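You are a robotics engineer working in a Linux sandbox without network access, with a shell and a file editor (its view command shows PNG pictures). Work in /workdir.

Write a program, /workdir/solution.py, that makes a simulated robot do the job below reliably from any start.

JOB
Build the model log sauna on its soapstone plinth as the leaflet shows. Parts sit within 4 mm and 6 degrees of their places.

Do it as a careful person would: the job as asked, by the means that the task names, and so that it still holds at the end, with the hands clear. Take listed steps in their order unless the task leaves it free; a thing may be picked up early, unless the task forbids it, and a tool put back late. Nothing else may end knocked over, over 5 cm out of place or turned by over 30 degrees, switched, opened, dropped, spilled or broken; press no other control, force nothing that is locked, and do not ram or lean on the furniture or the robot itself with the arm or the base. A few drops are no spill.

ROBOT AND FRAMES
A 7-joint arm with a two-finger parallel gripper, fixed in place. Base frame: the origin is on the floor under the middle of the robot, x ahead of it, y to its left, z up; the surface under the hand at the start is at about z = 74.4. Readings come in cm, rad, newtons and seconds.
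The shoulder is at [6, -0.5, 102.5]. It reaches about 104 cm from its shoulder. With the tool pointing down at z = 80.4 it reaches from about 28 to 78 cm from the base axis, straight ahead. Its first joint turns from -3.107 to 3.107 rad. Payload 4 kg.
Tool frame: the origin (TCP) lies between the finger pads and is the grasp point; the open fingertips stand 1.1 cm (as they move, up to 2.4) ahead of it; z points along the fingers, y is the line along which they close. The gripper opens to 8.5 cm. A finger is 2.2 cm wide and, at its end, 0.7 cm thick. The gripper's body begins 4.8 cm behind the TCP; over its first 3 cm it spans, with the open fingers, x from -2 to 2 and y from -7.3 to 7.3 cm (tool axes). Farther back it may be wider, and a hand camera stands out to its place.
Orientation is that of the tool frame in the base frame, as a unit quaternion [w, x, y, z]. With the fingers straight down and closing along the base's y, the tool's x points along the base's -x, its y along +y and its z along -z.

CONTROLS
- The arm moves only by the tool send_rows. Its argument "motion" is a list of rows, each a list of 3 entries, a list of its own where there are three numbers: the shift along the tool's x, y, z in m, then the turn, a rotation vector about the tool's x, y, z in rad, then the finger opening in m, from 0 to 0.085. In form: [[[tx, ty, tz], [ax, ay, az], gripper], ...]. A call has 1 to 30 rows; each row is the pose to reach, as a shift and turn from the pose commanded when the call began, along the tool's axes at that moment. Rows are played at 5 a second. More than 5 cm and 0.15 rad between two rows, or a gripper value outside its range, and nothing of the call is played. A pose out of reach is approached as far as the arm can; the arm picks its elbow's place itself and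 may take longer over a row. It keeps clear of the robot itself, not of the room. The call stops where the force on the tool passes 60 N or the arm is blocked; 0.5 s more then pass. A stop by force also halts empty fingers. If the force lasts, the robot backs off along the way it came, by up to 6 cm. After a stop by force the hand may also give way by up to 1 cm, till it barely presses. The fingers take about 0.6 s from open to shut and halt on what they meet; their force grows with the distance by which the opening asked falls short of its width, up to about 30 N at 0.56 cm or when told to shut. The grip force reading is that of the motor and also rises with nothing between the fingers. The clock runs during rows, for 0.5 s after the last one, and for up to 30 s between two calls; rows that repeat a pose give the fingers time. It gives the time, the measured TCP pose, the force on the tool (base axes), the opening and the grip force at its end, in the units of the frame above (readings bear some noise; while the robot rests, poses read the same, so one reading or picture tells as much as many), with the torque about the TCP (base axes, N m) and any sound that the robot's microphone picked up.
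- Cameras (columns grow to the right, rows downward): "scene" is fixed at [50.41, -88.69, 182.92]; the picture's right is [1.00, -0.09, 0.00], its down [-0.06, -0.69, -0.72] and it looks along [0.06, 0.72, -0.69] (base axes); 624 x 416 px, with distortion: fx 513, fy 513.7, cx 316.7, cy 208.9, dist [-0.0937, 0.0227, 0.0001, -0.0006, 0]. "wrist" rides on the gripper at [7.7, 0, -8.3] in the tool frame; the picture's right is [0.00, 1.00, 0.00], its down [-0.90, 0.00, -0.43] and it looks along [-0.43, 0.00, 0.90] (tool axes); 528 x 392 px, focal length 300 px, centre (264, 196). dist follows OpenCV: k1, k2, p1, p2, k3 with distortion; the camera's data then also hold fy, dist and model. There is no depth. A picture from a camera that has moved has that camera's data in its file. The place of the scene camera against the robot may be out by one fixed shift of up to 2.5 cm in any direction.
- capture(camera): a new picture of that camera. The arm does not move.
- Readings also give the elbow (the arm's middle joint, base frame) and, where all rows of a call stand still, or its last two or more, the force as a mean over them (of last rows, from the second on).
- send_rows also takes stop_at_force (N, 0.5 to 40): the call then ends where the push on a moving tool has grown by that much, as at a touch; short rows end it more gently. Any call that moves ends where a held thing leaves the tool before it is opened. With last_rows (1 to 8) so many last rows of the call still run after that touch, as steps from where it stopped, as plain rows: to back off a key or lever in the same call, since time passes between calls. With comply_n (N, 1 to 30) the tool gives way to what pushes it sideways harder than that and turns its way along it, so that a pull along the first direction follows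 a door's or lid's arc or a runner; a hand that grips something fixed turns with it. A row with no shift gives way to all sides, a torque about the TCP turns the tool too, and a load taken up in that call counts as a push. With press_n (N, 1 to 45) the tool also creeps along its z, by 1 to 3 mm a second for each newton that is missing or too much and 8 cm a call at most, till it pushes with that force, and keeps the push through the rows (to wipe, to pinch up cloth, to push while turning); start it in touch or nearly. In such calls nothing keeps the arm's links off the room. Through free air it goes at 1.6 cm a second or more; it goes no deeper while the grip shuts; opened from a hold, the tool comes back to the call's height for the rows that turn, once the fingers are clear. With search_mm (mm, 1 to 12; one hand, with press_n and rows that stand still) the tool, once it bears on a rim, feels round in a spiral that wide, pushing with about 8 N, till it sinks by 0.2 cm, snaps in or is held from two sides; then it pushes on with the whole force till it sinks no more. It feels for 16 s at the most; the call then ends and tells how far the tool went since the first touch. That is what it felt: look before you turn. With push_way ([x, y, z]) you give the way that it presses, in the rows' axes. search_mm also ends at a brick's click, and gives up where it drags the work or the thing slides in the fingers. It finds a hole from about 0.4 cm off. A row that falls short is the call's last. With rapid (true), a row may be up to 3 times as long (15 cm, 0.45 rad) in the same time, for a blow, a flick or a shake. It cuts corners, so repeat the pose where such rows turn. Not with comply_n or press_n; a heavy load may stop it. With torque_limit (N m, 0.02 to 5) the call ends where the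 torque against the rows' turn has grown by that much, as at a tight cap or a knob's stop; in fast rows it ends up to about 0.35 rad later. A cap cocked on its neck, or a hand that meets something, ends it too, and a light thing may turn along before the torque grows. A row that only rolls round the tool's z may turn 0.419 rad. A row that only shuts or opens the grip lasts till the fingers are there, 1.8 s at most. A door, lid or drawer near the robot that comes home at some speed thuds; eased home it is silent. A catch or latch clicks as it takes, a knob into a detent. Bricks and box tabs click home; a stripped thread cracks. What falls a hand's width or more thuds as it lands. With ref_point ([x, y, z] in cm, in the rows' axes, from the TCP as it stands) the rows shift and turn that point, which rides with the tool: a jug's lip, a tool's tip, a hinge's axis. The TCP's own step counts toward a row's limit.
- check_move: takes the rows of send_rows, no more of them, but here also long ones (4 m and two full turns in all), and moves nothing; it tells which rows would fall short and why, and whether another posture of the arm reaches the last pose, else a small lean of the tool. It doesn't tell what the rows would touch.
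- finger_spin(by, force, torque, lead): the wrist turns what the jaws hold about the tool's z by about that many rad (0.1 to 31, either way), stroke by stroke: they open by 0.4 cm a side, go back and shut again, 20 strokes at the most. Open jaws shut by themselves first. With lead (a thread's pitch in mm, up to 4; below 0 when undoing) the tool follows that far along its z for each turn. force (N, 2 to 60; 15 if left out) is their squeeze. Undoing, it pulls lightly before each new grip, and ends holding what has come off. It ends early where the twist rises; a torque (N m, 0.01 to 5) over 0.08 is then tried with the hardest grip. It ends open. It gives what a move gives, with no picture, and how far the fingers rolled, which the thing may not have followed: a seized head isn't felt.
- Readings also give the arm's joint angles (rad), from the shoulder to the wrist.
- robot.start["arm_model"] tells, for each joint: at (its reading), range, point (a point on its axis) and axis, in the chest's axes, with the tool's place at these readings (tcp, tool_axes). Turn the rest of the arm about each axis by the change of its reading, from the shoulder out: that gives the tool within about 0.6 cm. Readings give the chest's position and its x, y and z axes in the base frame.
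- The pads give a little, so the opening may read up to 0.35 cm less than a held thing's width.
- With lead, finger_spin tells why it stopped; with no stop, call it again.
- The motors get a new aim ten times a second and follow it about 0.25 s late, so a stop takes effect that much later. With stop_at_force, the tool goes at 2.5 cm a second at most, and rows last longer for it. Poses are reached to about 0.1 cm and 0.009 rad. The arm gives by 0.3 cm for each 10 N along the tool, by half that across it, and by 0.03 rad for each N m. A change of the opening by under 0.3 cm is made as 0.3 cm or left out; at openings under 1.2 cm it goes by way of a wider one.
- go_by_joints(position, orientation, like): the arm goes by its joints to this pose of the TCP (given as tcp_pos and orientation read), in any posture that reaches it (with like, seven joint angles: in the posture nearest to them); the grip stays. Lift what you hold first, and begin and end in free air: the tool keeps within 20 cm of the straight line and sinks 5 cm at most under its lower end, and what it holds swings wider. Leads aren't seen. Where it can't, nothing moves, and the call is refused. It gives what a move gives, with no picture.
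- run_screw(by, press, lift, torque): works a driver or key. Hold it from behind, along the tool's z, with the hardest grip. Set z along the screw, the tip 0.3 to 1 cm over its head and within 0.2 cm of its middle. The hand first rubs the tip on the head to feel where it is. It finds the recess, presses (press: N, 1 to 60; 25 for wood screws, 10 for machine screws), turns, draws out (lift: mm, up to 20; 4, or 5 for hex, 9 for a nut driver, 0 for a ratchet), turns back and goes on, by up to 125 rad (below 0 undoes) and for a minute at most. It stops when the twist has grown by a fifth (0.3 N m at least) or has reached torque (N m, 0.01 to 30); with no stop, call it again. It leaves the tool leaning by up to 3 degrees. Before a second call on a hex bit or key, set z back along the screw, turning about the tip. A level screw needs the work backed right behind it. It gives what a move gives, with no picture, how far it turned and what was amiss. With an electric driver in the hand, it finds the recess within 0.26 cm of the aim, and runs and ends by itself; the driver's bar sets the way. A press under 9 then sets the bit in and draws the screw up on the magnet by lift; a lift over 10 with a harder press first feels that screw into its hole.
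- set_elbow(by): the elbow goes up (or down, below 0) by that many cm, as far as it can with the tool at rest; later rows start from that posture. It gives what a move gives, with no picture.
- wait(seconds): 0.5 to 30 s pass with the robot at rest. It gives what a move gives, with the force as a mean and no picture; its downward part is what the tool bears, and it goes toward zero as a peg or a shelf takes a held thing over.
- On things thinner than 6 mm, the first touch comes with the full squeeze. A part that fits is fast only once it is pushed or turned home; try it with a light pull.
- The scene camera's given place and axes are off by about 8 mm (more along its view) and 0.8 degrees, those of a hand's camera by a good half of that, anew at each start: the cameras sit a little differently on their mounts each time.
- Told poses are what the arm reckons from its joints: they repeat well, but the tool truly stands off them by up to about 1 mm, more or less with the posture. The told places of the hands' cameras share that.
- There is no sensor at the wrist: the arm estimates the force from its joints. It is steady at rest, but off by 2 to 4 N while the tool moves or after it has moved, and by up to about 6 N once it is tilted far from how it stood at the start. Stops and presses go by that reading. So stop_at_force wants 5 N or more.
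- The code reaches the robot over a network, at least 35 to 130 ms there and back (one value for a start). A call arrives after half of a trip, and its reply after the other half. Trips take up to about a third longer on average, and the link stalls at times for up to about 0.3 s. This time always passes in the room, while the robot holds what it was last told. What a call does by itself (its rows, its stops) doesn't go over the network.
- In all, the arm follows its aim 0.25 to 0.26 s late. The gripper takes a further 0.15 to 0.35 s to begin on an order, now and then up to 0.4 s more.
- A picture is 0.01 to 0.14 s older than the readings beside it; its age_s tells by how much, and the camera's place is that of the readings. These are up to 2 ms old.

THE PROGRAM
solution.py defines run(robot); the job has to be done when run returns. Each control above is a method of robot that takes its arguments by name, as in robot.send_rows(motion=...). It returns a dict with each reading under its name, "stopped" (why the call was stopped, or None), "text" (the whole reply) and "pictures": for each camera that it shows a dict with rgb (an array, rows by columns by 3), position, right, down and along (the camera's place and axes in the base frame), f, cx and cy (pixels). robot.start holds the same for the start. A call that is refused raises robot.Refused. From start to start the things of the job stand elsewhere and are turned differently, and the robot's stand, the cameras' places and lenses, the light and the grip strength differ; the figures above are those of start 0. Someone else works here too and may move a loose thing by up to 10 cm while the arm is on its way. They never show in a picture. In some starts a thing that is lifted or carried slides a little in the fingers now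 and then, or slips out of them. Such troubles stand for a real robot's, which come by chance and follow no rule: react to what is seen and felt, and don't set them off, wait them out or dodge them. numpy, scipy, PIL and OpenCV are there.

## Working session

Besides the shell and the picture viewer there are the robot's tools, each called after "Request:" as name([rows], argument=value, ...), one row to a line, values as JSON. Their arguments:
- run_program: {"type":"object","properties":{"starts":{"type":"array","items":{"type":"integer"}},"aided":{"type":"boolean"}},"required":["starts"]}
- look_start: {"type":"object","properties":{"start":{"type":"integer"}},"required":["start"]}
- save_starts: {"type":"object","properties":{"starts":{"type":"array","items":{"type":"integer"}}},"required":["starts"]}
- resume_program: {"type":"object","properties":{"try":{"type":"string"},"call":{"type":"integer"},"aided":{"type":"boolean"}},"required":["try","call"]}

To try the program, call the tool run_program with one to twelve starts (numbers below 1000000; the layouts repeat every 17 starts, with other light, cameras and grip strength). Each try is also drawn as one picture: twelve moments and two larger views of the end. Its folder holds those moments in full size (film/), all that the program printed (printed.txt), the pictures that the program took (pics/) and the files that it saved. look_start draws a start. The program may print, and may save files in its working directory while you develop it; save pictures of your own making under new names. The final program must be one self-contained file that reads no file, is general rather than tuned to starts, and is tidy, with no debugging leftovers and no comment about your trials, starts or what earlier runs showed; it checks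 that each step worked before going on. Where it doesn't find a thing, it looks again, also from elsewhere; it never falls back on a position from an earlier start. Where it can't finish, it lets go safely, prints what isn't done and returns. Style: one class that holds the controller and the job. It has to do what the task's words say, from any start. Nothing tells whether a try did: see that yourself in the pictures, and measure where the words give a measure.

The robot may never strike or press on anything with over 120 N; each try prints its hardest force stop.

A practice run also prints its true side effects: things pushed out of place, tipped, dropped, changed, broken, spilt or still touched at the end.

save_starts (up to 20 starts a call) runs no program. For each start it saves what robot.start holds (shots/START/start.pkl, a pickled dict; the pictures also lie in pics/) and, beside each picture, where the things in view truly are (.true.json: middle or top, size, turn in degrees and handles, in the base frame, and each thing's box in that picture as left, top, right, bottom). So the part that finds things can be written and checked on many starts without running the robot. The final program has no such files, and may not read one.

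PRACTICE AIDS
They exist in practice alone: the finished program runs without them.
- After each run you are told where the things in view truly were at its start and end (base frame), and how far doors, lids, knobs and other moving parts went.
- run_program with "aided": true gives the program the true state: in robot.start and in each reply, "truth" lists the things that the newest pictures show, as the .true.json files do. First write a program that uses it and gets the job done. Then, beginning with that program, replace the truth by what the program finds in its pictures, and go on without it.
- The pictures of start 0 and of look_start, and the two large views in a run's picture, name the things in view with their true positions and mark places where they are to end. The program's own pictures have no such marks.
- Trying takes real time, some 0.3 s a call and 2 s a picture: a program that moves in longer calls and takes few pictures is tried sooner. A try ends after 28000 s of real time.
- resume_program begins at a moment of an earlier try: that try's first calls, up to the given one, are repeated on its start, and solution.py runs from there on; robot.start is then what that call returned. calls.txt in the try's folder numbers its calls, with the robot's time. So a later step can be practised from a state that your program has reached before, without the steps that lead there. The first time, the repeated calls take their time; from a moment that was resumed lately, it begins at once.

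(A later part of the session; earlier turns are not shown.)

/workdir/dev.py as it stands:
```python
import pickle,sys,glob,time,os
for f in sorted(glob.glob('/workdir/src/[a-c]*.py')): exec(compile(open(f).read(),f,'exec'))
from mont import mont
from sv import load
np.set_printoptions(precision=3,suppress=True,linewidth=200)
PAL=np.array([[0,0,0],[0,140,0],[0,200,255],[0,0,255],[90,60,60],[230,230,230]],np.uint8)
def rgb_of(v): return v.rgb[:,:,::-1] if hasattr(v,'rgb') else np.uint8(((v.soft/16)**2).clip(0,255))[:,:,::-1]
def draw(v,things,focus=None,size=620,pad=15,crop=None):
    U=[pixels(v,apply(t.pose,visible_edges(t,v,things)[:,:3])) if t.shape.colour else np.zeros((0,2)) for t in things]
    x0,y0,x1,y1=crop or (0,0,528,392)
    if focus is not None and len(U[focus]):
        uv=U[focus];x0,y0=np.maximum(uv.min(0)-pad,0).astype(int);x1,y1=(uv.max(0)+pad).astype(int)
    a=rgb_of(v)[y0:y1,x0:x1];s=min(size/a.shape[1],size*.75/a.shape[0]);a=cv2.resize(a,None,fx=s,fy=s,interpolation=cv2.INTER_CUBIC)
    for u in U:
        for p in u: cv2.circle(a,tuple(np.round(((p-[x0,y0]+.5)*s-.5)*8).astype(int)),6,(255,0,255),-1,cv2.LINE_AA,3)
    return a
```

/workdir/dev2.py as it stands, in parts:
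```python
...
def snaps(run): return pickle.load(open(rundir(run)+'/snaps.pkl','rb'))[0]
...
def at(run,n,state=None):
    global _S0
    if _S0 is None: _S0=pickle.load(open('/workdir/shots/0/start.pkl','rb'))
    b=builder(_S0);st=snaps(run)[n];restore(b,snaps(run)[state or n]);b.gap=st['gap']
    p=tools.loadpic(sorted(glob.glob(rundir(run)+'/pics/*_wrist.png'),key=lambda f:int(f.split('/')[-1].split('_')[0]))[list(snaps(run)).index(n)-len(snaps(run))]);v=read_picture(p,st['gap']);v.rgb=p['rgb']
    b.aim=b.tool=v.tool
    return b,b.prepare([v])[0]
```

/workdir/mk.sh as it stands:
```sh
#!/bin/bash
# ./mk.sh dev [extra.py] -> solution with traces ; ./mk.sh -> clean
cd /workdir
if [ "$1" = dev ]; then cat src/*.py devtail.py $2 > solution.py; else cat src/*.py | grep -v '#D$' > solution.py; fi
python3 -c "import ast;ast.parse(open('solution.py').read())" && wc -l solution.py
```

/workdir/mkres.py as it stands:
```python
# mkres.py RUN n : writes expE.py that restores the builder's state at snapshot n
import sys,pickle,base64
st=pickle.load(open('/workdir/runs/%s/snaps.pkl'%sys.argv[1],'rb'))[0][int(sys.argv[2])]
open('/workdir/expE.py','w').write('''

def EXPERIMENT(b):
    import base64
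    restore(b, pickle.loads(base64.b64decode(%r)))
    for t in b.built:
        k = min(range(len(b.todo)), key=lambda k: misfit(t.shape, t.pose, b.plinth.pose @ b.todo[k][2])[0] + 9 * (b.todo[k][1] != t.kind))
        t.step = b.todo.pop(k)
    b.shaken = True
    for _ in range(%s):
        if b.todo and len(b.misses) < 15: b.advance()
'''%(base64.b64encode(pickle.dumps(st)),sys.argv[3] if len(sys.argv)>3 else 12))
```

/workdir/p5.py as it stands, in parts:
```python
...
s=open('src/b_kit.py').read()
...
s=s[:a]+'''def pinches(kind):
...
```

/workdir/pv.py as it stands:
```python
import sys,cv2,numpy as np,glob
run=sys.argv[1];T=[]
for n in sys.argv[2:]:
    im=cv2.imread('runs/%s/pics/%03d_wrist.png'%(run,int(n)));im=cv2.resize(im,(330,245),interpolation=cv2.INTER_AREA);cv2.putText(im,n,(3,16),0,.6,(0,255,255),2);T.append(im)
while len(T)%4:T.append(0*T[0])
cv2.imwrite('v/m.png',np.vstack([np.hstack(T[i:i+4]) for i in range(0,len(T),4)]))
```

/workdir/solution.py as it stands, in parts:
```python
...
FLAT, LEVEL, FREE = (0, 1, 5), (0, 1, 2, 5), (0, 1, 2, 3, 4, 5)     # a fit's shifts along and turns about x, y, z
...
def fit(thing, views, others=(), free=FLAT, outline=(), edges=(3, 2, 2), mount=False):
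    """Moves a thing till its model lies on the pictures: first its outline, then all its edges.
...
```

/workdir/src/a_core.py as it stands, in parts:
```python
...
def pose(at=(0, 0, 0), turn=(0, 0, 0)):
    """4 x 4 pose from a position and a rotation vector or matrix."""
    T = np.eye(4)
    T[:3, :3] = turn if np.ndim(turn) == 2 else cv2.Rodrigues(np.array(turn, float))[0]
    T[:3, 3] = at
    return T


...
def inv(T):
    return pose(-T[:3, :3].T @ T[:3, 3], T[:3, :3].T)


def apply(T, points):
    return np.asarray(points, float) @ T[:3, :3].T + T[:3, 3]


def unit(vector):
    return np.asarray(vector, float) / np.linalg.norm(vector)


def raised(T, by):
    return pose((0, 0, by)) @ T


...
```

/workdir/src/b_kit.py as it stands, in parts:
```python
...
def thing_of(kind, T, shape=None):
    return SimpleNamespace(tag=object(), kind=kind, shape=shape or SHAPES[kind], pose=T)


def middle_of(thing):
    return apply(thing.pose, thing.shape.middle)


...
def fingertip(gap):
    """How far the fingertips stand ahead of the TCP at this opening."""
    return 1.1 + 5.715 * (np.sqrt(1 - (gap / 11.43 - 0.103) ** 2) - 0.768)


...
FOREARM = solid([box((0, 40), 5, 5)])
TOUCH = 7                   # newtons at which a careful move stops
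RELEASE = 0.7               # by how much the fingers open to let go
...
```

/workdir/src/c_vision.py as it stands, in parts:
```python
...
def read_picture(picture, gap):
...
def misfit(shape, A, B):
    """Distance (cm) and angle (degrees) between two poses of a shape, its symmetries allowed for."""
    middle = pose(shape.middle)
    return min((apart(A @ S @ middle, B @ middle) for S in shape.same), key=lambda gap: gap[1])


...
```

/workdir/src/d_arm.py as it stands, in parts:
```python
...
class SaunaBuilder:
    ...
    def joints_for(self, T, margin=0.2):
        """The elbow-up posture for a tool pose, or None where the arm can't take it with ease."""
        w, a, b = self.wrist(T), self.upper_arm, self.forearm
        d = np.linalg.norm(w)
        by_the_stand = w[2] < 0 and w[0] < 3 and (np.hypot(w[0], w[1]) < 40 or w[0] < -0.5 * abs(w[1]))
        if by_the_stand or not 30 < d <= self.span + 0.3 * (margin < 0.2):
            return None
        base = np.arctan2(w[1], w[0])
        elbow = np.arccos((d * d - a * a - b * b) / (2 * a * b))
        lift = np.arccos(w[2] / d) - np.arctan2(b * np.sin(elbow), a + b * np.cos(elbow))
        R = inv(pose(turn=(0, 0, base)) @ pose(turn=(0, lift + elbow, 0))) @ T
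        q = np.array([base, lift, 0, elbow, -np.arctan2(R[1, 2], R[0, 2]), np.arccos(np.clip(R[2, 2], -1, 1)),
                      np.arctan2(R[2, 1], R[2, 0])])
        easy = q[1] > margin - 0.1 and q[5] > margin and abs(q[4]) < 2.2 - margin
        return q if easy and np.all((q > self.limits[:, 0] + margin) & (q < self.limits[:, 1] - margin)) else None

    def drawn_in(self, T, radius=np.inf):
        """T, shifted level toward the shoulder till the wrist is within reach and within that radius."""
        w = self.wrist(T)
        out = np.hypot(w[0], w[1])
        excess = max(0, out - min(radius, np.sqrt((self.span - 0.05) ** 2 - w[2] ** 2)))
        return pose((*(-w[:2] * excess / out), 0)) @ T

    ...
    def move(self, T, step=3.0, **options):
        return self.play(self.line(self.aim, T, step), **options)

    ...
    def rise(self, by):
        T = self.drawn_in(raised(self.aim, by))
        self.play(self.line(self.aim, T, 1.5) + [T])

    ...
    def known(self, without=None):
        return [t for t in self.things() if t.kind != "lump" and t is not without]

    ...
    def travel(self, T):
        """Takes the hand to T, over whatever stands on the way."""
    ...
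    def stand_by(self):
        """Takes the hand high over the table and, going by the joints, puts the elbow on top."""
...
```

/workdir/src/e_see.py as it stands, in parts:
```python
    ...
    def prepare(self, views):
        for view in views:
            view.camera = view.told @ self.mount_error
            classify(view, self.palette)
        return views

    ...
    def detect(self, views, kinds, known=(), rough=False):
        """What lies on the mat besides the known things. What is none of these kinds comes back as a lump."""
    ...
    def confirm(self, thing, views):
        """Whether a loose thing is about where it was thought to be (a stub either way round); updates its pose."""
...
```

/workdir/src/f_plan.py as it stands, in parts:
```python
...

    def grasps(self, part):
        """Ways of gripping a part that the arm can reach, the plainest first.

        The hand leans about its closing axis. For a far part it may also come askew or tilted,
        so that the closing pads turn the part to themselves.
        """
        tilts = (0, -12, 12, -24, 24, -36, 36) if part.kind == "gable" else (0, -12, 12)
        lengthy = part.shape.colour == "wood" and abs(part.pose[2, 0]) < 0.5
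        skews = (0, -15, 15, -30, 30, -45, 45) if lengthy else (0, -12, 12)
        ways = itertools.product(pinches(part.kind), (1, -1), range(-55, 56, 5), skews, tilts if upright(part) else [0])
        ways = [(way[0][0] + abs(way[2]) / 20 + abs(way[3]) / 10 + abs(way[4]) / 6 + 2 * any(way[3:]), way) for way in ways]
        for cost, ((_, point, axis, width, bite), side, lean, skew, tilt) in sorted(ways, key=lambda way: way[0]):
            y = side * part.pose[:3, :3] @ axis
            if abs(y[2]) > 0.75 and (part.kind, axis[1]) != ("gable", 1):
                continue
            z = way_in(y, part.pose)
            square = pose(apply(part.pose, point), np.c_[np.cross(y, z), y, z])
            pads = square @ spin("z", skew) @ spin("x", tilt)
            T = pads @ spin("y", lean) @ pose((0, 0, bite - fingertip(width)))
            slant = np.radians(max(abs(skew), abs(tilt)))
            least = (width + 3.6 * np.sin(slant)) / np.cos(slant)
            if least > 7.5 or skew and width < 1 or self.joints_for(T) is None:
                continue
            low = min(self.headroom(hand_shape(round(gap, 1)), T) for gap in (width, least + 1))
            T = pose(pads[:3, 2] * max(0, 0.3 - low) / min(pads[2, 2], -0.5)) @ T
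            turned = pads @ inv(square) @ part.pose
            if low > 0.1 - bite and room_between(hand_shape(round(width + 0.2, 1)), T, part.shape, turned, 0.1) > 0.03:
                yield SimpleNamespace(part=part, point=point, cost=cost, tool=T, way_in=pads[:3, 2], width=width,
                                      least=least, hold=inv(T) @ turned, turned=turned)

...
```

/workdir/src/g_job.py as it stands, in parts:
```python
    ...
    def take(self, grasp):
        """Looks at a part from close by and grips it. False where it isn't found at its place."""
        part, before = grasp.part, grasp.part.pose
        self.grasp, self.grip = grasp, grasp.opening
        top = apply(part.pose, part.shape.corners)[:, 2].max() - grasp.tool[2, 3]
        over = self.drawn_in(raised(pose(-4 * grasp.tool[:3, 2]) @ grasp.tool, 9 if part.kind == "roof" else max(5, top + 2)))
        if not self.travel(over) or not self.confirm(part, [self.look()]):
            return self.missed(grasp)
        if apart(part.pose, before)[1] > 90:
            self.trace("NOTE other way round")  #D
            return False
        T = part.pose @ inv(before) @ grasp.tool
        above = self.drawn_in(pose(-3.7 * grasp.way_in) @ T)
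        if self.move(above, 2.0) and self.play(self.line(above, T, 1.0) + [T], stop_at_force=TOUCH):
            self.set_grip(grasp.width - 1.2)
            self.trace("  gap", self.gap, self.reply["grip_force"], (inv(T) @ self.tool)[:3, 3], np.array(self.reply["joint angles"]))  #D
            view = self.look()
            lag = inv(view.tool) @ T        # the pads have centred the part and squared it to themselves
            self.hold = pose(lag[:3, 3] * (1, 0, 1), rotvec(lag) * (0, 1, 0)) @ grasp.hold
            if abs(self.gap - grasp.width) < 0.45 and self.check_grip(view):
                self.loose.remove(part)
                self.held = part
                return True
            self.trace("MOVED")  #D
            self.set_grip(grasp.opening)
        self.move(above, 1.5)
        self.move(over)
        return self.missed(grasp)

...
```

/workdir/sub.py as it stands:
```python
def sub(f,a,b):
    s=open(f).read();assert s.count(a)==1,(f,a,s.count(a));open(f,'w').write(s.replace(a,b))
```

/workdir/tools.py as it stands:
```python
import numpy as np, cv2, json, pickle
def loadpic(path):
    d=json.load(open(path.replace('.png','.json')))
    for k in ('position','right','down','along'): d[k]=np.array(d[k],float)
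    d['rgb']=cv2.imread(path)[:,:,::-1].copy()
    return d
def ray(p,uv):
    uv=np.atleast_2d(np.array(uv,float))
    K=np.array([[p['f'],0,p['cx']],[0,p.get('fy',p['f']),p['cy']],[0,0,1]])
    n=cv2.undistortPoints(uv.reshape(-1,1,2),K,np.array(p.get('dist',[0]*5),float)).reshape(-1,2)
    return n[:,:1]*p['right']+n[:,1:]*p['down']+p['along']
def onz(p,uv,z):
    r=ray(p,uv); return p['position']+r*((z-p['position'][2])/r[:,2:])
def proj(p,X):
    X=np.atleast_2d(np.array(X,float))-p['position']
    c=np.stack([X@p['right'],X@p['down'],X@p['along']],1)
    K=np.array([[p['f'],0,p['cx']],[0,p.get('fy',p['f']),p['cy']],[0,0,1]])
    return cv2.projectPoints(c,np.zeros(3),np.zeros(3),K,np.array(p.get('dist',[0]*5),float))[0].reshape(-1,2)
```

View /workdir/v/m.png

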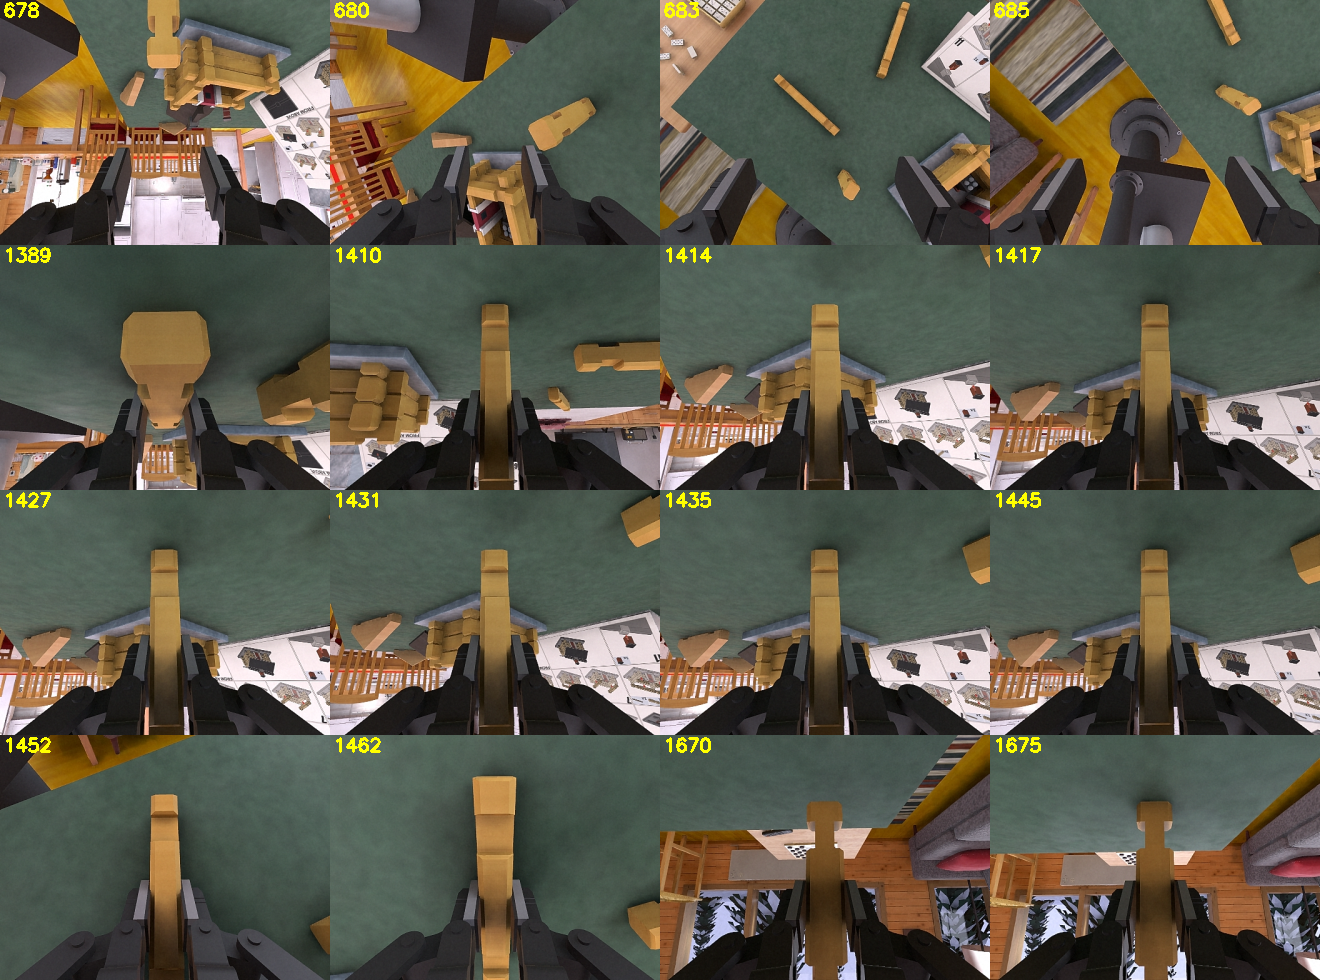

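```bash
cd /workdir && cat > t42.py <<'E'
from dev2 import *
S=snaps('025_start232');n=next(n for n in S if len(S[n]['built'])==13 and not S[n]['held'])
def setup():
    b,_=at('025_start232',n);b.verbose=0;b.todo=b.todo[13:];b.loose=[t for t in b.loose if t.kind!='short log'];return b
b=setup()
def V(k,gap=8.5):
    p=tools.loadpic('runs/024_start232/pics/%03d_wrist.png'%k);v=read_picture(p,gap);v.rgb=p['rgb'];return b.prepare([v])[0]
def ks(a,c): return [k for k in range(a,c+1) if os.path.exists('runs/024_start232/pics/%03d_wrist.png'%k)]
if __name__=='__main__':
  for low,first,take in ((674,678,728),(844,848,952),(1066,1070,1150),(1229,1233,1321),(1700,1723,1769)):
    K=ks(first,take);views={k:V(k,4.5 if k<first+8 else 8.5) for k in K}
    print(first,[(k,int(views[k].tool[2,3])) for k in K if views[k].tool[2,3]<100])
    tool=V(low).tool;y=tool[:3,1];y=unit(y*(1,1,0));x=np.array([0,0,1.]);c=apply(tool,(0,0,fingertip(2.5)-.85))
    part=thing_of('short log',pose((*c[:2],b.table+7),np.c_[x,np.cross(y,x),y])@pose((0,0,-1.26)))
    for free,vs in((FLAT,K[:1]),(FREE,K[:2]),(FLAT,K[:2])):
        t=thing_of('short log',part.pose);s=fit(t,[views[k] for k in vs],b.known(),free,edges=(5,3,2,2));print('  ',len(free),'%.2f'%s,np.array(misfit(t.shape,t.pose,part.pose)),end='')
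    found=[t for t in b.detect([views[k] for k in K[-22:-1]],['short log','long log','gable','roof','chimney','leaflet'],[b.plinth,*b.built]) if np.linalg.norm(middle_of(t)[:2]-c[:2])<8]
    print('\n   found',[(t.kind,t.pose[2,:3],np.array(misfit(t.shape,t.pose,part.pose))) for t in found])
    for t in found+[part]:
        if t.kind=='short log': b.verbose=1;b.confirm(t,[V(take,3.4)]);b.verbose=0
E
python3 t42.py
```

```text
678 [(678, 96), (680, 94), (716, 96), (718, 96), (720, 96), (723, 96), (728, 95)]
   3 0.72 [0.862 0.481]   6 0.38 [0.269 1.866]   3 0.36 [0.119 0.442]
   found [('short log', array([1., 0., 0.]), array([0.696, 0.53 ]))]
  confirm short log 0.86 0.12 0.1 [ 0.  0. 22.  0.  0.  0.]
  confirm short log 0.21 0.05 0.2 [ 0.  7. 19.  0.  0.  0.]
848 [(848, 96), (850, 94), (852, 96), (854, 94), (855, 94), (889, 96), (891, 96), (893, 96), (896, 96), (903, 93), (941, 96), (943, 96), (945, 96), (948, 96), (952, 92)]
   3 0.29 [0.839 7.991]   6 0.23 [0.168 3.014]   3 0.25 [0.087 2.526]
   found [('short log', array([1., 0., 0.]), array([1.131, 0.52 ]))]
  confirm short log 0.90 0.10 0.1 [ 0.  0. 24.  0.  0.  0.]
  confirm short log 0.33 0.07 4.2 [ 0.  9. 14.  0.  1.  0.]
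1070 [(1070, 96), (1073, 94), (1106, 96), (1108, 96), (1110, 96), (1113, 96), (1116, 92), (1150, 96)]
   3 0.48 [0.57  1.826]   6 0.35 [0.403 7.83 ]   3 0.39 [ 0.587 15.002]
   found [('short log', array([1., 0., 0.]), array([0.649, 2.114]))]
  confirm short log 0.74 0.01 2.1 [ 0.  0. 16.  0.  0.  0.]
  confirm short log 0.74 0.66 0.0 [ 0.  0. 16.  0.  0.  0.]
1233 [(1233, 96), (1236, 94), (1270, 96), (1272, 96), (1274, 96), (1277, 96), (1280, 92), (1313, 96), (1315, 96), (1317, 96), (1321, 96)]
   3 0.49 [0.56  2.593]   6 0.36 [0.442 8.982]   3 0.38 [ 0.517 12.576]
   found [('short log', array([1., 0., 0.]), array([0.645, 2.552]))]
  confirm short log 0.76 0.04 2.8 [ 0.  0. 16.  0.  0.  0.]
  confirm short log 0.77 0.61 0.2 [ 0.  0. 16.  0.  0.  0.]
1723 [(1723, 85), (1756, 96), (1758, 96), (1760, 96), (1763, 96), (1769, 96)]
   3 0.14 [0.069 0.725]   6 0.40 [0.332 1.413]   3 0.32 [0.177 1.257]
   found [('short log', array([1., 0., 0.]), array([ 0.162, 89.934]))]
  confirm short log 0.77 0.19 0.3 [ 0.  0. 26.  0.  0.  0.]
  confirm short log 0.37 0.41 3.9 [ 0.  5. 25.  0.  0.  0.]
```

```bash
cd /workdir && python3 -c "
from t42 import *
for a,c in((674,682),(723,737),(768,780),(844,858),(896,912),(948,962),(992,1001),(1113,1124),(1146,1166),(1696,1728),(1763,1778),(1812,1822)): print(ks(a,c),end=' ')
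"; echo; grep -c "" runs/024_start232/calls.txt; sed -n 700,722p runs/024_start232/calls.txt | tr '\n' ';'
```

```text
[674, 678, 680] [723, 728, 730, 732, 734, 736] [768, 778, 780] [844, 848, 850, 852, 854, 855, 857] [896, 899, 900, 901, 903, 906, 908, 910] [948, 952, 954, 956, 958, 960, 962] [992, 999, 1001] [1113, 1116, 1118, 1120, 1122, 1124] [1146, 1150, 1152, 1154, 1157, 1164, 1166] [1696, 1698, 1700, 1705, 1723, 1725, 1727] [1763, 1769, 1771, 1773, 1775, 1777] [1815, 1817, 1819, 1821] 
1829
700 1469.6 s capture;701 1478.3 s send_rows;702 1478.4 s capture;703 1484.1 s send_rows;704 1484.2 s capture;705 1492.2 s send_rows;706 1492.3 s capture;707 1499.0 s send_rows;708 1500.0 s send_rows;709 1500.1 s capture;710 1506.8 s send_rows;711 1512.9 s go_by_joints;712 1519.1 s send_rows;713 1522.1 s send_rows;714 1523.6 s send_rows;715 1525.0 s send_rows;716 1529.1 s send_rows;717 1529.9 s send_rows;718 1531.9 s send_rows;719 1532.0 s capture;720 1537.1 s send_rows;721 1537.4 s capture;722 1540.8 s send_rows;
```

```bash
cd /workdir && sed -n 612,626p runs/024_start232/calls.txt | tr '\n' ';'; echo; sed -n 660,674p runs/024_start232/calls.txt | tr '\n' ';'; echo; ls runs/024_start232/pics | grep png | cut -d_ -f1 | sort -n | head -30 | tr '\n' ' ';  head -12 runs/024_start232/calls.txt | tr '\n' ';'; python3 pv.py 024_start232 723 728 778 850 903 952 1116 1150 1700 1705 1723 1769
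```

```text
612 1273.9 s send_rows;613 1281.6 s send_rows;614 1284.4 s send_rows;615 1284.5 s capture;616 1286.8 s send_rows;617 1288.1 s send_rows;618 1288.2 s capture;619 1289.8 s send_rows;620 1292.2 s send_rows;621 1294.0 s send_rows;622 1294.1 s capture;623 1298.7 s send_rows;624 1299.0 s capture;625 1304.4 s send_rows;626 1307.5 s send_rows;
660 1377.8 s send_rows;661 1377.9 s capture;662 1385.7 s send_rows;663 1385.8 s capture;664 1392.5 s send_rows;665 1393.5 s send_rows;666 1393.6 s capture;667 1400.5 s send_rows;668 1407.0 s go_by_joints;669 1411.6 s send_rows;670 1411.7 s capture;671 1416.1 s send_rows;672 1416.2 s capture;673 1419.7 s send_rows;674 1419.8 s capture;
000 000 004 006 009 011 014 016 019 021 024 026 029 031 034 036 039 041 045 048 050 054 057 059 062 068 073 077 082 086 1 1.8 s send_rows;2 7.4 s go_by_joints;3 7.5 s capture;4 10.6 s send_rows;5 10.7 s capture;6 14.2 s send_rows;7 14.3 s capture;8 18.1 s send_rows;9 18.2 s capture;10 21.6 s send_rows;11 21.8 s capture;12 25.3 s send_rows;
```

View /workdir/v/m.png

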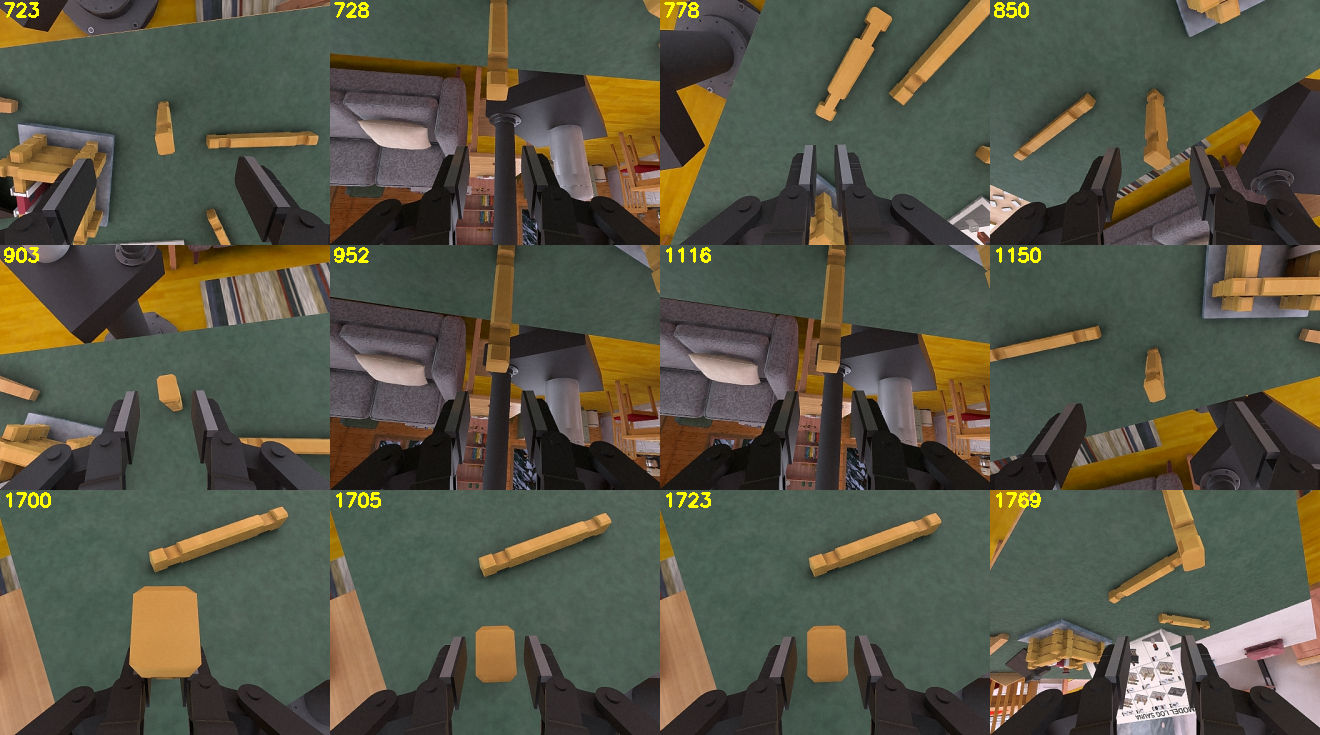

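```bash
cd /workdir && python3 - <<'E'
from t42 import *
caps=[int(l.split()[0]) for l in open('runs/024_start232/calls.txt') if 'capture' in l];K=ks(1,2000);print(len(caps),len(K))
m=dict(zip(K,caps));calls={int(l.split()[0]):l.split()[1::2] for l in open('runs/024_start232/calls.txt')}
print(b.limits.T,n)
for k in (728,903,952,1116,1700,1705,1769,1815):
    T=V(k).tool;print(k,m[k],b.joints_for(T,0),' '.join('%s%.1f'%(calls[c][1][0],float(calls[c][0])-float(calls[c-1][0])) for c in range(m[k]-2,m[k]+5)))
E
sed -i 's/    b.shaken = True/    b.take_stock()/' mkres.py; python3 mkres.py 025_start232 $(python3 -c "from t42 import *;print(n)") 4; ./mk.sh dev expE.py
```

```text
725 725
[[-3.054 -2.199 -3.054  0.035 -3.054 -2.042 -3.054]
 [ 3.054  2.199  3.054  2.531  3.054  2.042  3.054]] 421
728 670 None g6.5 s4.6 c0.1 s4.4 c0.1 s3.5 c0.1
903 841 None c0.1 s7.2 c0.1 s7.2 s1.2 c0.1 s3.5
952 888 None s12.3 s1.3 c0.1 s4.4 c0.1 s3.5 c0.1
1116 1049 None s11.7 s1.2 c0.1 s4.5 c0.1 s3.4 c0.1
1700 1625 [ 2.208  1.173  0.     0.799  0.75   1.445 -2.024] c0.1 s1.1 c0.1 s1.1 s1.4 s1.0 s0.9
1705 1630 [ 2.207  1.164  0.     0.779  0.745  1.471 -2.011] s1.0 s0.9 c0.1 s0.8 s0.9 s0.8 s0.9
1769 1692 [2.196 0.934 0.    0.854 0.622 1.573 0.983] s0.9 s6.1 c0.1 s5.4 c0.1 s3.5 c0.1
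1815 1736 [ 2.192  0.925  0.     0.865  0.616  1.561 -1.605] s0.8 s6.4 c0.1 s5.1 c0.1 s3.4 c0.2
1762 solution.py
```

Request:
resume_program(try="024_start232", call=624)

```text
start 232: the program ran to its end; ended at 1755 s after 187 calls; force stops 0; side effects: none; picture: runs/026_start232/film.png
truly, at the start (base frame, cm): soapstone plinth middle [35.0, 41.2, 74.9], turned 33.0 degrees; short log middle [-13.2, 55.2, 74.8], turned -51.0 degrees; short log middle [4.2, 42.7, 74.8], turned -40.0 degrees; short log middle [-4.5, 56.2, 74.8], turned -34.0 degrees; short log middle [8.4, 44.8, 74.8], turned -42.0 degrees; short log middle [-1.4, 60.1, 74.8], turned -47.0 degrees; short log middle [11.8, 47.0, 74.8], turned -40.0 degrees; long log middle [4.1, 62.2, 74.8], turned -46.0 degrees; long log middle [5.4, 68.5, 74.8], turned -39.0 degrees; long log middle [8.4, 72.7, 74.8], turned -42.0 degrees; long log middle [25.6, 77.1, 74.8], turned 67.0 degrees; stub log middle [25.2, 56.4, 74.8], turned -52.0 degrees; stub log middle [28.8, 62.7, 74.8], turned 175.0 degrees; stub log middle [20.0, 30.5, 74.8], turned -176.0 degrees; stub log middle [14.1, 79.0, 74.8], turned 10.0 degrees; log gable middle [31.2, 20.2, 76.5], turned -65.0 degrees
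truly, at the end (base frame, cm): soapstone plinth middle [35.0, 41.2, 74.9], turned 33.0 degrees; short log middle [29.2, 37.9, 81.4], turned -57.0 degrees; short log middle [29.2, 37.9, 78.8], turned 123.0 degrees; short log middle [40.6, 45.3, 76.2], turned -57.0 degrees; short log middle [40.6, 45.3, 78.8], turned 123.0 degrees; short log middle [29.2, 37.8, 76.2], turned -57.0 degrees; short log middle [5.6, 50.2, 74.5], turned -38.0 degrees; long log middle [4.1, 62.2, 74.8], turned -46.0 degrees; long log middle [32.4, 45.4, 80.1], turned -147.0 degrees; long log middle [32.4, 45.4, 77.5], turned -147.0 degrees; long log middle [25.6, 77.1, 74.8], turned 67.0 degrees; stub log middle [32.4, 34.6, 80.1], turned -147.0 degrees; stub log middle [42.3, 41.0, 77.5], turned 33.0 degrees; stub log middle [32.4, 34.6, 77.5], turned -147.0 degrees; stub log middle [42.3, 41.0, 80.1], turned 33.0 degrees; log gable middle [31.2, 20.2, 76.5], turned -65.0 degrees
built 13 calls 187 real 308 cpu 55 lost 0
```

```bash
cd /workdir && sed 's/  */ /g; s/array//g' runs/026_start232/trace.txt | cut -c1-260 | head -50
```

```text
 2 play 0.58 7.0 None ["out of reach, approached as far as the arm can: row 24 (row 24: the arm would meet the robot's body; short by 0.4 cm and 0.07 rad)"]
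 35 stock 17 miss {} extra {} [('short log', ([12.46, 46.79, 80.45]), ([1., 0., 0.]))]
 39 stock 19 miss {} extra {} [('short log', ([12.47, 46.8 , 80.45]), ([1., 0., 0.]))]
 44 stock 21 miss {} extra {} [('short log', ([12.43, 46.78, 80.45]), ([1., 0., 0.]))]
 44 q [ 0.77 0.76 -1.24 1.53 0.64 1.4 1.83]
 44 NOTE posture
 46 choose short log [12.43 46.78 80.45] cost 2.25 7.68 3.4 [-0.89 0. 0.68] [-0.43 -0.56 -0.71]
 47 play 0.99 7.4 None ['out of reach, approached as far as the arm can: row 29 (row 29: joint 6 at its end (1 is at the shoulder); short by 0.5 cm and 0.07 rad)']
 47 NOTE missed
 79 stock 16 miss {} extra {} [('short log', ([12.48, 46.8 , 80.45]), ([1., 0., 0.]))]
 83 stock 18 miss {} extra {} [('short log', ([12.47, 46.81, 80.45]), ([1., 0., 0.]))]
 88 stock 20 miss {} extra {} [('short log', ([12.45, 46.8 , 80.45]), ([1., 0., 0.]))]
 88 q [ 0.82 0.67 -1.07 1.54 0.51 1.32 1.95]
 88 choose short log [12.45 46.8 80.45] cost 2.25 7.68 3.4 [0.89 0. 0.68] [-0.43 -0.56 -0.71]
 90 play 0.76 10.5 None ['out of reach, approached as far as the arm can: row 2 (row 2: joint 6 at its end (1 is at the shoulder); short by 0.2 cm and 0.052 rad)']
 90 NOTE missed
 121 stock 16 miss {} extra {} [('short log', ([12.5 , 46.73, 80.45]), ([1., 0., 0.]))]
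 125 stock 18 miss {} extra {} [('short log', ([12.52, 46.78, 80.45]), ([1., 0., 0.]))]
 130 stock 20 miss {} extra {} [('short log', ([12.51, 46.78, 80.45]), ([1., 0., 0.]))]
 130 q [ 0.82 0.67 -1.08 1.54 0.53 1.33 1.92]
 130 choose short log [12.51 46.78 80.45] cost 2.47 7.90 3.4 [-0.11 0. -0.1 ] [-0.44 -0.55 -0.71]
 130 NOTE push [15.42 45.21 82.58] [ 7.52 46.46 82.58]
 167 stock 16 miss {} extra {} [('short log', ([ 4.96, 49.36, 74.35]), ([0., 1., 0.]))]
 171 stock 18 miss {} extra {} [('short log', ([ 4.95, 49.34, 74.35]), ([0., 1., 0.]))]
 176 stock 20 miss {} extra {} [('short log', ([ 4.95, 49.34, 74.35]), ([0., 1., 0.]))]
 176 q [ 0.98 0.9 -1.17 1.49 0.76 1.34 1.81]
 176 NOTE posture
 179 placed short log 0.82 0.20 0.0
 179 NOTE second look
 185 placed short log 0.75 0.16 1.3
 186 placed long log 0.83 0.06 0.2
 187 placed stub log 0.81 0.16 0.1
 187 NOTE audit 3 []
```

```bash
cd /workdir && python3 - <<'E'
from t42 import *
P=[V(k).tool.tolist() for k in (1769,1705)]
open('expF.py','w').write('''

def EXPERIMENT(b):
    b.table=73.45
    b.stand_by()
    A,B=map(np.array,%r)
    def rep(): b.trace(b.tool[:3,3], np.array(b.reply["joint angles"]), b.reply["elbow"])
    b.travel(raised(A,10));rep();b.travel(A);rep();b.move(B);rep();b.move(raised(B,6),1);rep();b.rise(6);rep()
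'''%P)
E
./mk.sh dev expF.py
```

```text
1759 solution.py
```

Request:
resume_program(try="024_start232", call=624)

```text
start 232: the program ran to its end; ended at 1323 s after 7 calls; force stops 0; side effects: none; picture: runs/027_start232/film.png
truly, at the start (base frame, cm): soapstone plinth middle [35.0, 41.2, 74.9], turned 33.0 degrees; short log middle [-13.2, 55.2, 74.8], turned -51.0 degrees; short log middle [4.2, 42.7, 74.8], turned -40.0 degrees; short log middle [-4.5, 56.2, 74.8], turned -34.0 degrees; short log middle [8.4, 44.8, 74.8], turned -42.0 degrees; short log middle [-1.4, 60.1, 74.8], turned -47.0 degrees; short log middle [11.8, 47.0, 74.8], turned -40.0 degrees; long log middle [4.1, 62.2, 74.8], turned -46.0 degrees; long log middle [5.4, 68.5, 74.8], turned -39.0 degrees; long log middle [8.4, 72.7, 74.8], turned -42.0 degrees; long log middle [25.6, 77.1, 74.8], turned 67.0 degrees; stub log middle [25.2, 56.4, 74.8], turned -52.0 degrees; stub log middle [28.8, 62.7, 74.8], turned 175.0 degrees; stub log middle [20.0, 30.5, 74.8], turned -176.0 degrees; stub log middle [14.1, 79.0, 74.8], turned 10.0 degrees; log gable middle [31.2, 20.2, 76.5], turned -65.0 degrees
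truly, at the end (base frame, cm): soapstone plinth middle [35.0, 41.2, 74.9], turned 33.0 degrees; short log middle [29.2, 37.9, 81.4], turned -57.0 degrees; short log middle [29.2, 37.9, 78.8], turned 123.0 degrees; short log middle [40.6, 45.3, 76.2], turned -57.0 degrees; short log middle [40.6, 45.3, 78.8], turned 123.0 degrees; short log middle [29.2, 37.8, 76.2], turned -57.0 degrees; short log middle [11.6, 45.7, 80.6], turned 162.0 degrees; long log middle [4.1, 62.2, 74.8], turned -46.0 degrees; long log middle [32.4, 45.4, 80.1], turned -147.0 degrees; long log middle [32.4, 45.4, 77.5], turned -147.0 degrees; long log middle [25.6, 77.1, 74.8], turned 67.0 degrees; stub log middle [32.4, 34.6, 80.1], turned -147.0 degrees; stub log middle [42.3, 41.0, 77.5], turned 33.0 degrees; stub log middle [32.4, 34.6, 77.5], turned -147.0 degrees; stub log middle [42.3, 41.0, 80.1], turned 33.0 degrees; log gable middle [31.2, 20.2, 76.5], turned -65.0 degrees
built 0 calls 7 real 12 cpu 0 lost 0
```

```bash
cd /workdir && sed 's/  */ /g; s/array//g' runs/027_start232/trace.txt | cut -c1-260 | head -50; cat runs/0{19,20,21,23,25}_*/trace.txt | grep "out of reach" | grep -o "row [0-9]*: [^;]*" | sed 's/row [0-9]*: //' | sort | uniq -c | sort -rn | head
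```

```text
 1 play 14.52 0.2 None ['out of reach, approached as far as the arm can: row 1 (row 1: joint 6 at its end (1 is at the shoulder); short by 0.9 cm and 0.0 rad)']
 3 play 3.27 8.7 None ["out of reach, approached as far as the arm can: row 20 (row 20: the arm would meet the robot's body; short by 0.7 cm and 0.035 rad)"]
 3 [-10.75 57.9 106.51] [ 1.92 0.95 -0.83 0.64 1.21 1.99 0.88] [-4.9, 32.19, 127.27]
 4 [-13.97 58.47 96.18] [ 1.9 1.09 -0.96 0.83 1.35 1.89 0.76] [-5.31, 35.3, 122.38]
 5 play 1.00 13.3 None ["out of reach, approached as far as the arm can: row 19 (row 19: the arm would meet the robot's body; short by 0.4 cm and 0.105 rad)"]
 5 [-14.38 62.47 86.43] [ 1.9 1.39 -1.28 0.79 1.86 1.96 -1.93] [-6.31, 39.4, 110.6]
 6 play 4.24 11.5 None ["out of reach, approached as far as the arm can: row 2 (row 2: the arm would meet the robot's body; short by 0.8 cm and 0.035 rad)"]
 6 [-14.37 62.46 87.23] [ 1.9 1.38 -1.28 0.79 1.85 1.96 -1.95] [-6.22, 39.31, 111.11]
 7 play 3.59 0.1 None ["out of reach, approached as far as the arm can: row 3 (row 3: the arm would meet the robot's body; short by 1.2 cm and 0.0 rad)"]
 7 [-14.35 62.42 89.64] [ 1.9 1.36 -1.32 0.77 1.89 2. -1.92] [-6.31, 39.12, 111.9]
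     20 joint 7 at its end (1 is at the shoulder)
     11 joint 6, 7 at its end (1 is at the shoulder)
      1 joint 6 at its end (1 is at the shoulder)
```

```bash
cd /workdir && cp -r src src_024 && python3 - <<'E'
from sub import sub
A,B,C,D,Ee,F,G=['src/%s.py'%n for n in 'a_core b_kit c_vision d_arm e_see f_plan g_job'.split()]
sub(D,'''        base = np.arctan2(w[1], w[0])
        elbow = np.arccos((d * d - a * a - b * b) / (2 * a * b))
        lift = np.arccos(w[2] / d) - np.arctan2(b * np.sin(elbow), a + b * np.cos(elbow))
        R = inv(pose(turn=(0, 0, base)) @ pose(turn=(0, lift + elbow, 0))) @ T
        q = np.array([base, lift, 0, elbow, -np.arctan2(R[1, 2], R[0, 2]), np.arccos(np.clip(R[2, 2], -1, 1)),
''','''        base = np.clip(np.arctan2(w[1], w[0]), -BASE_TURN, BASE_TURN)
        x, y, z = apply(pose(turn=(0, 0, -base)), w)
        elbow = np.arccos((d * d - a * a - b * b) / (2 * a * b))
        twist = np.arcsin(np.clip(y / (b * np.sin(elbow)), -1, 1))
        lift = np.arctan2(x, z) - np.arctan2(b * np.sin(elbow) * np.cos(twist), a + b * np.cos(elbow))
        R = inv(pose(turn=(0, 0, base)) @ pose(turn=(0, lift, 0)) @ pose(turn=(0, 0, twist)) @ pose(turn=(0, elbow, 0))) @ T
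        q = np.array([base, lift, -twist, elbow, -np.arctan2(R[1, 2], R[0, 2]), np.arccos(np.clip(R[2, 2], -1, 1)),
''')
sub(D,'''        R = inv(pose(turn=(0, 0, base)) @ pose(turn=(0, lift, 0)) @ pose(turn=(0, 0, twist)) @ pose(turn=(0, elbow, 0))) @ T
''','''        R = T
        for turn in ((0, 0, -base), (0, -lift, 0), (0, 0, -twist), (0, -elbow, 0)):
            R = pose(turn=turn) @ R
''')
sub(D,'easy = q[1] > margin - 0.1 and q[5] > margin and abs(q[4]) < 2.2 - margin','easy = lift > margin - 0.1 and abs(twist) < 1.3 and abs(q[4]) < 2.2 - margin and q[5] > margin')
sub(B,'''TOUCH = 7  ''','''BASE_TURN = 1.88            # radians beyond which the first joint turns the arm into the robot's body
TOUCH = 7  ''')
sub(G,'''        top = apply(part.pose, part.shape.corners)[:, 2].max() - grasp.tool[2, 3]
        height = 9 if part.kind == "roof" else max(5, top + 2)
        over = self.drawn_in(raised(pose(-4 * grasp.tool[:3, 2]) @ grasp.tool, height))
''','''        over = self.lookout(part, grasp.tool)
''')
sub(F,'''    def grasps(self, part):''','''    def lookout(self, part, T):
        """The tool pose from which a part is looked at before it is gripped at T."""
        top = apply(part.pose, part.shape.corners)[:, 2].max() - T[2, 3]
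        return self.drawn_in(raised(pose(-4 * T[:3, 2]) @ T, 9 if part.kind == "roof" else max(5, top + 2)))

    def grasps(self, part):''')
sub(F,'''        lengthy = part.shape.colour == "wood" and abs(part.pose[2, 0]) < 0.5
        skews = (0, -15, 15, -30, 30, -45, 45) if lengthy else (0, -12, 12)
''','''        on_end = part.shape.colour == "wood" and abs(part.pose[2, 0]) > 0.5
        skews = (0, -15, 15, -30, 30, -45, 45) if part.shape.colour == "wood" and not on_end else (0, -12, 12)
''')
sub(F,'pose((0, 0, bite - fingertip(width)))','pose((0, 0, bite - 0.4 * on_end - fingertip(width)))')
sub(F,'''            if least > 7.5 or skew and width < 1 or self.joints_for(T) is None:
''','''            if least > 7.5 or skew and width < 1 or self.joints_for(T) is None \\
                    or self.joints_for(self.lookout(part, T), 0.1) is None:
''')
E
python3 - <<'E'
from t42 import *
for k in (1769,1705): print(b.joints_for(V(k).tool,0))
E
cat t37.py | head -40; cat t10.py; cat expB.py
```

```text
[ 1.88   1.083 -1.01   0.854  1.379  1.92   0.76 ]
None
from dev2 import *
import time
for r,n,k in ((111,860,'roof'),(113,745,'roof'),(105,1545,'roof'),(114,130,'door'),(117,154,'stove'),(105,430,'stub log'),(118,450,'stub log')):
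    run='020_start%d'%r;n=[m for m in snaps(run) if m>=n][0];b,v=at(run,n);b.verbose=1;print('==',r,k)
    parts=[t for t in b.loose if t.kind==k and not upright(t)]
    for i in range(4):
        t0=time.time();g=b.choose(parts)
        if not g or upright(g.part): break
        b.grasp,b.held,b.hold,b.aim=g,g.part,g.hold,g.tool;b.loose.remove(g.part)
        g.part.pose=b.free_spot();b.loose.append(g.part);b.held=None
        print('   w',g.width,'room %.2f'%g.room,'->',g.part.pose[:3,3],g.part.pose[2,:3],'%.1fs'%(time.time()-t0))
for r,n,k in ((111,860,'roof'),(105,1545,'roof'),(114,130,'door'),(117,154,'stove'),(105,430,'stub log')):
    run='020_start%d'%r;n=[m for m in snaps(run) if m>=n][0];b,v=at(run,n);t0=time.time()
    parts=[t for t in b.loose if t.kind==k and not upright(t)];p=b.push_path(parts)
    print(r,k,middle_of(parts[0]),b.plinth.pose[:3,3],p and (p[0][:3,3],p[-1][:3,3]),'%.1fs'%(time.time()-t0))
from dev2 import *
D=pickle.load(open('det.pkl','rb'))
np.set_printoptions(precision=2)
for s in map(int,sys.argv[1:]):
    b,V,S=ready(s);b.loose=[thing_of(k,T) for k,T in D[s]];t0=time.time();b.verbose=len(sys.argv)==2;o=[]
    for st,k,seat in leaflet_steps():
        g=b.choose([t for t in b.loose if t.kind==k],b.plinth.pose@seat)
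        if g is None: o.append(k[:2]+':NONE');b.built.append(thing_of(k,b.plinth.pose@seat));continue
        o.append('%s:%.1f/%.1f/%.1f'%(k[:2],g.cost,b.tightness(g),b.seating(g,g.hold,b.plinth.pose@seat)[0]))
        b.loose.remove(g.part);g.part.pose=b.plinth.pose@seat;b.built.append(g.part)
    print(s,' '.join(o),'%.0fs'%(time.time()-t0))


def EXPERIMENT(b):
    rng = np.random.default_rng(int(np.asarray(b.robot.start["pictures"]["wrist"]["rgb"], np.int64).sum()))
    todo = sorted([int(rng.integers(2)), *rng.integers(2, 16, 2).tolist(), 16 + int(rng.integers(2)), 18 + int(rng.integers(2))])
    b.trace("NOTE todo", todo)
    take = b.take
    def gremlin(grasp):
        ok = take(grasp); n = len(b.built)
        if ok and b.holding() and n in todo and upright(grasp.part) and grasp.cost < 2:
            todo.remove(n)
            mode = rng.choice(["tilt", "near", "house", "seat"], p=[.5, .1, .25, .15] if n in (0, 1, 16, 17, 19) else [.15, .35, .35, .15])
            seat = b.plinth.pose @ b.seat
            if mode == "seat":
                goal = b.seating(grasp, b.hold, seat)[1]
                if goal is None: return ok
                h = b.hover(goal); b.settle(raised(goal @ inv(b.hold), h * rng.uniform(0.9, 1.3)))
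            else:
                for _ in range(50):
                    if mode == "tilt": D = grasp.tool @ spin("x", rng.choice([-1, 1]) * rng.uniform(25, 48) * (0.3 if n == 18 else 1))
                    else: D = (seat if mode == "house" else grasp.turned) @ pose((*rng.uniform(-3, 3, 2), 0)) @ spin("z", rng.uniform(-25, 25) + 180 * rng.integers(2)) @ inv(b.hold)
                    D = b.drawn_in(raised(D, 6), 68); D = raised(D, -6)
                    if b.joints_for(raised(D, 6)) is not None: break
                b.travel(raised(D, next(up for up in range(40) if b.is_clear(raised(D, up), 1.2))))
            g = b.grip; b.set_grip(grasp.width + (0.9 if mode == "tilt" else 0.4)); b.rise(5); b.set_grip(g)
            b.trace("NOTE dropped", grasp.part.kind, n, mode)
        return ok
    add = b.add
    def add2(kind, seat):
        b.seat = seat
        if b.robot.n > 1500: raise SystemError("long")
        return add(kind, seat)
    b.take, b.add = gremlin, add2
    b.build()
```

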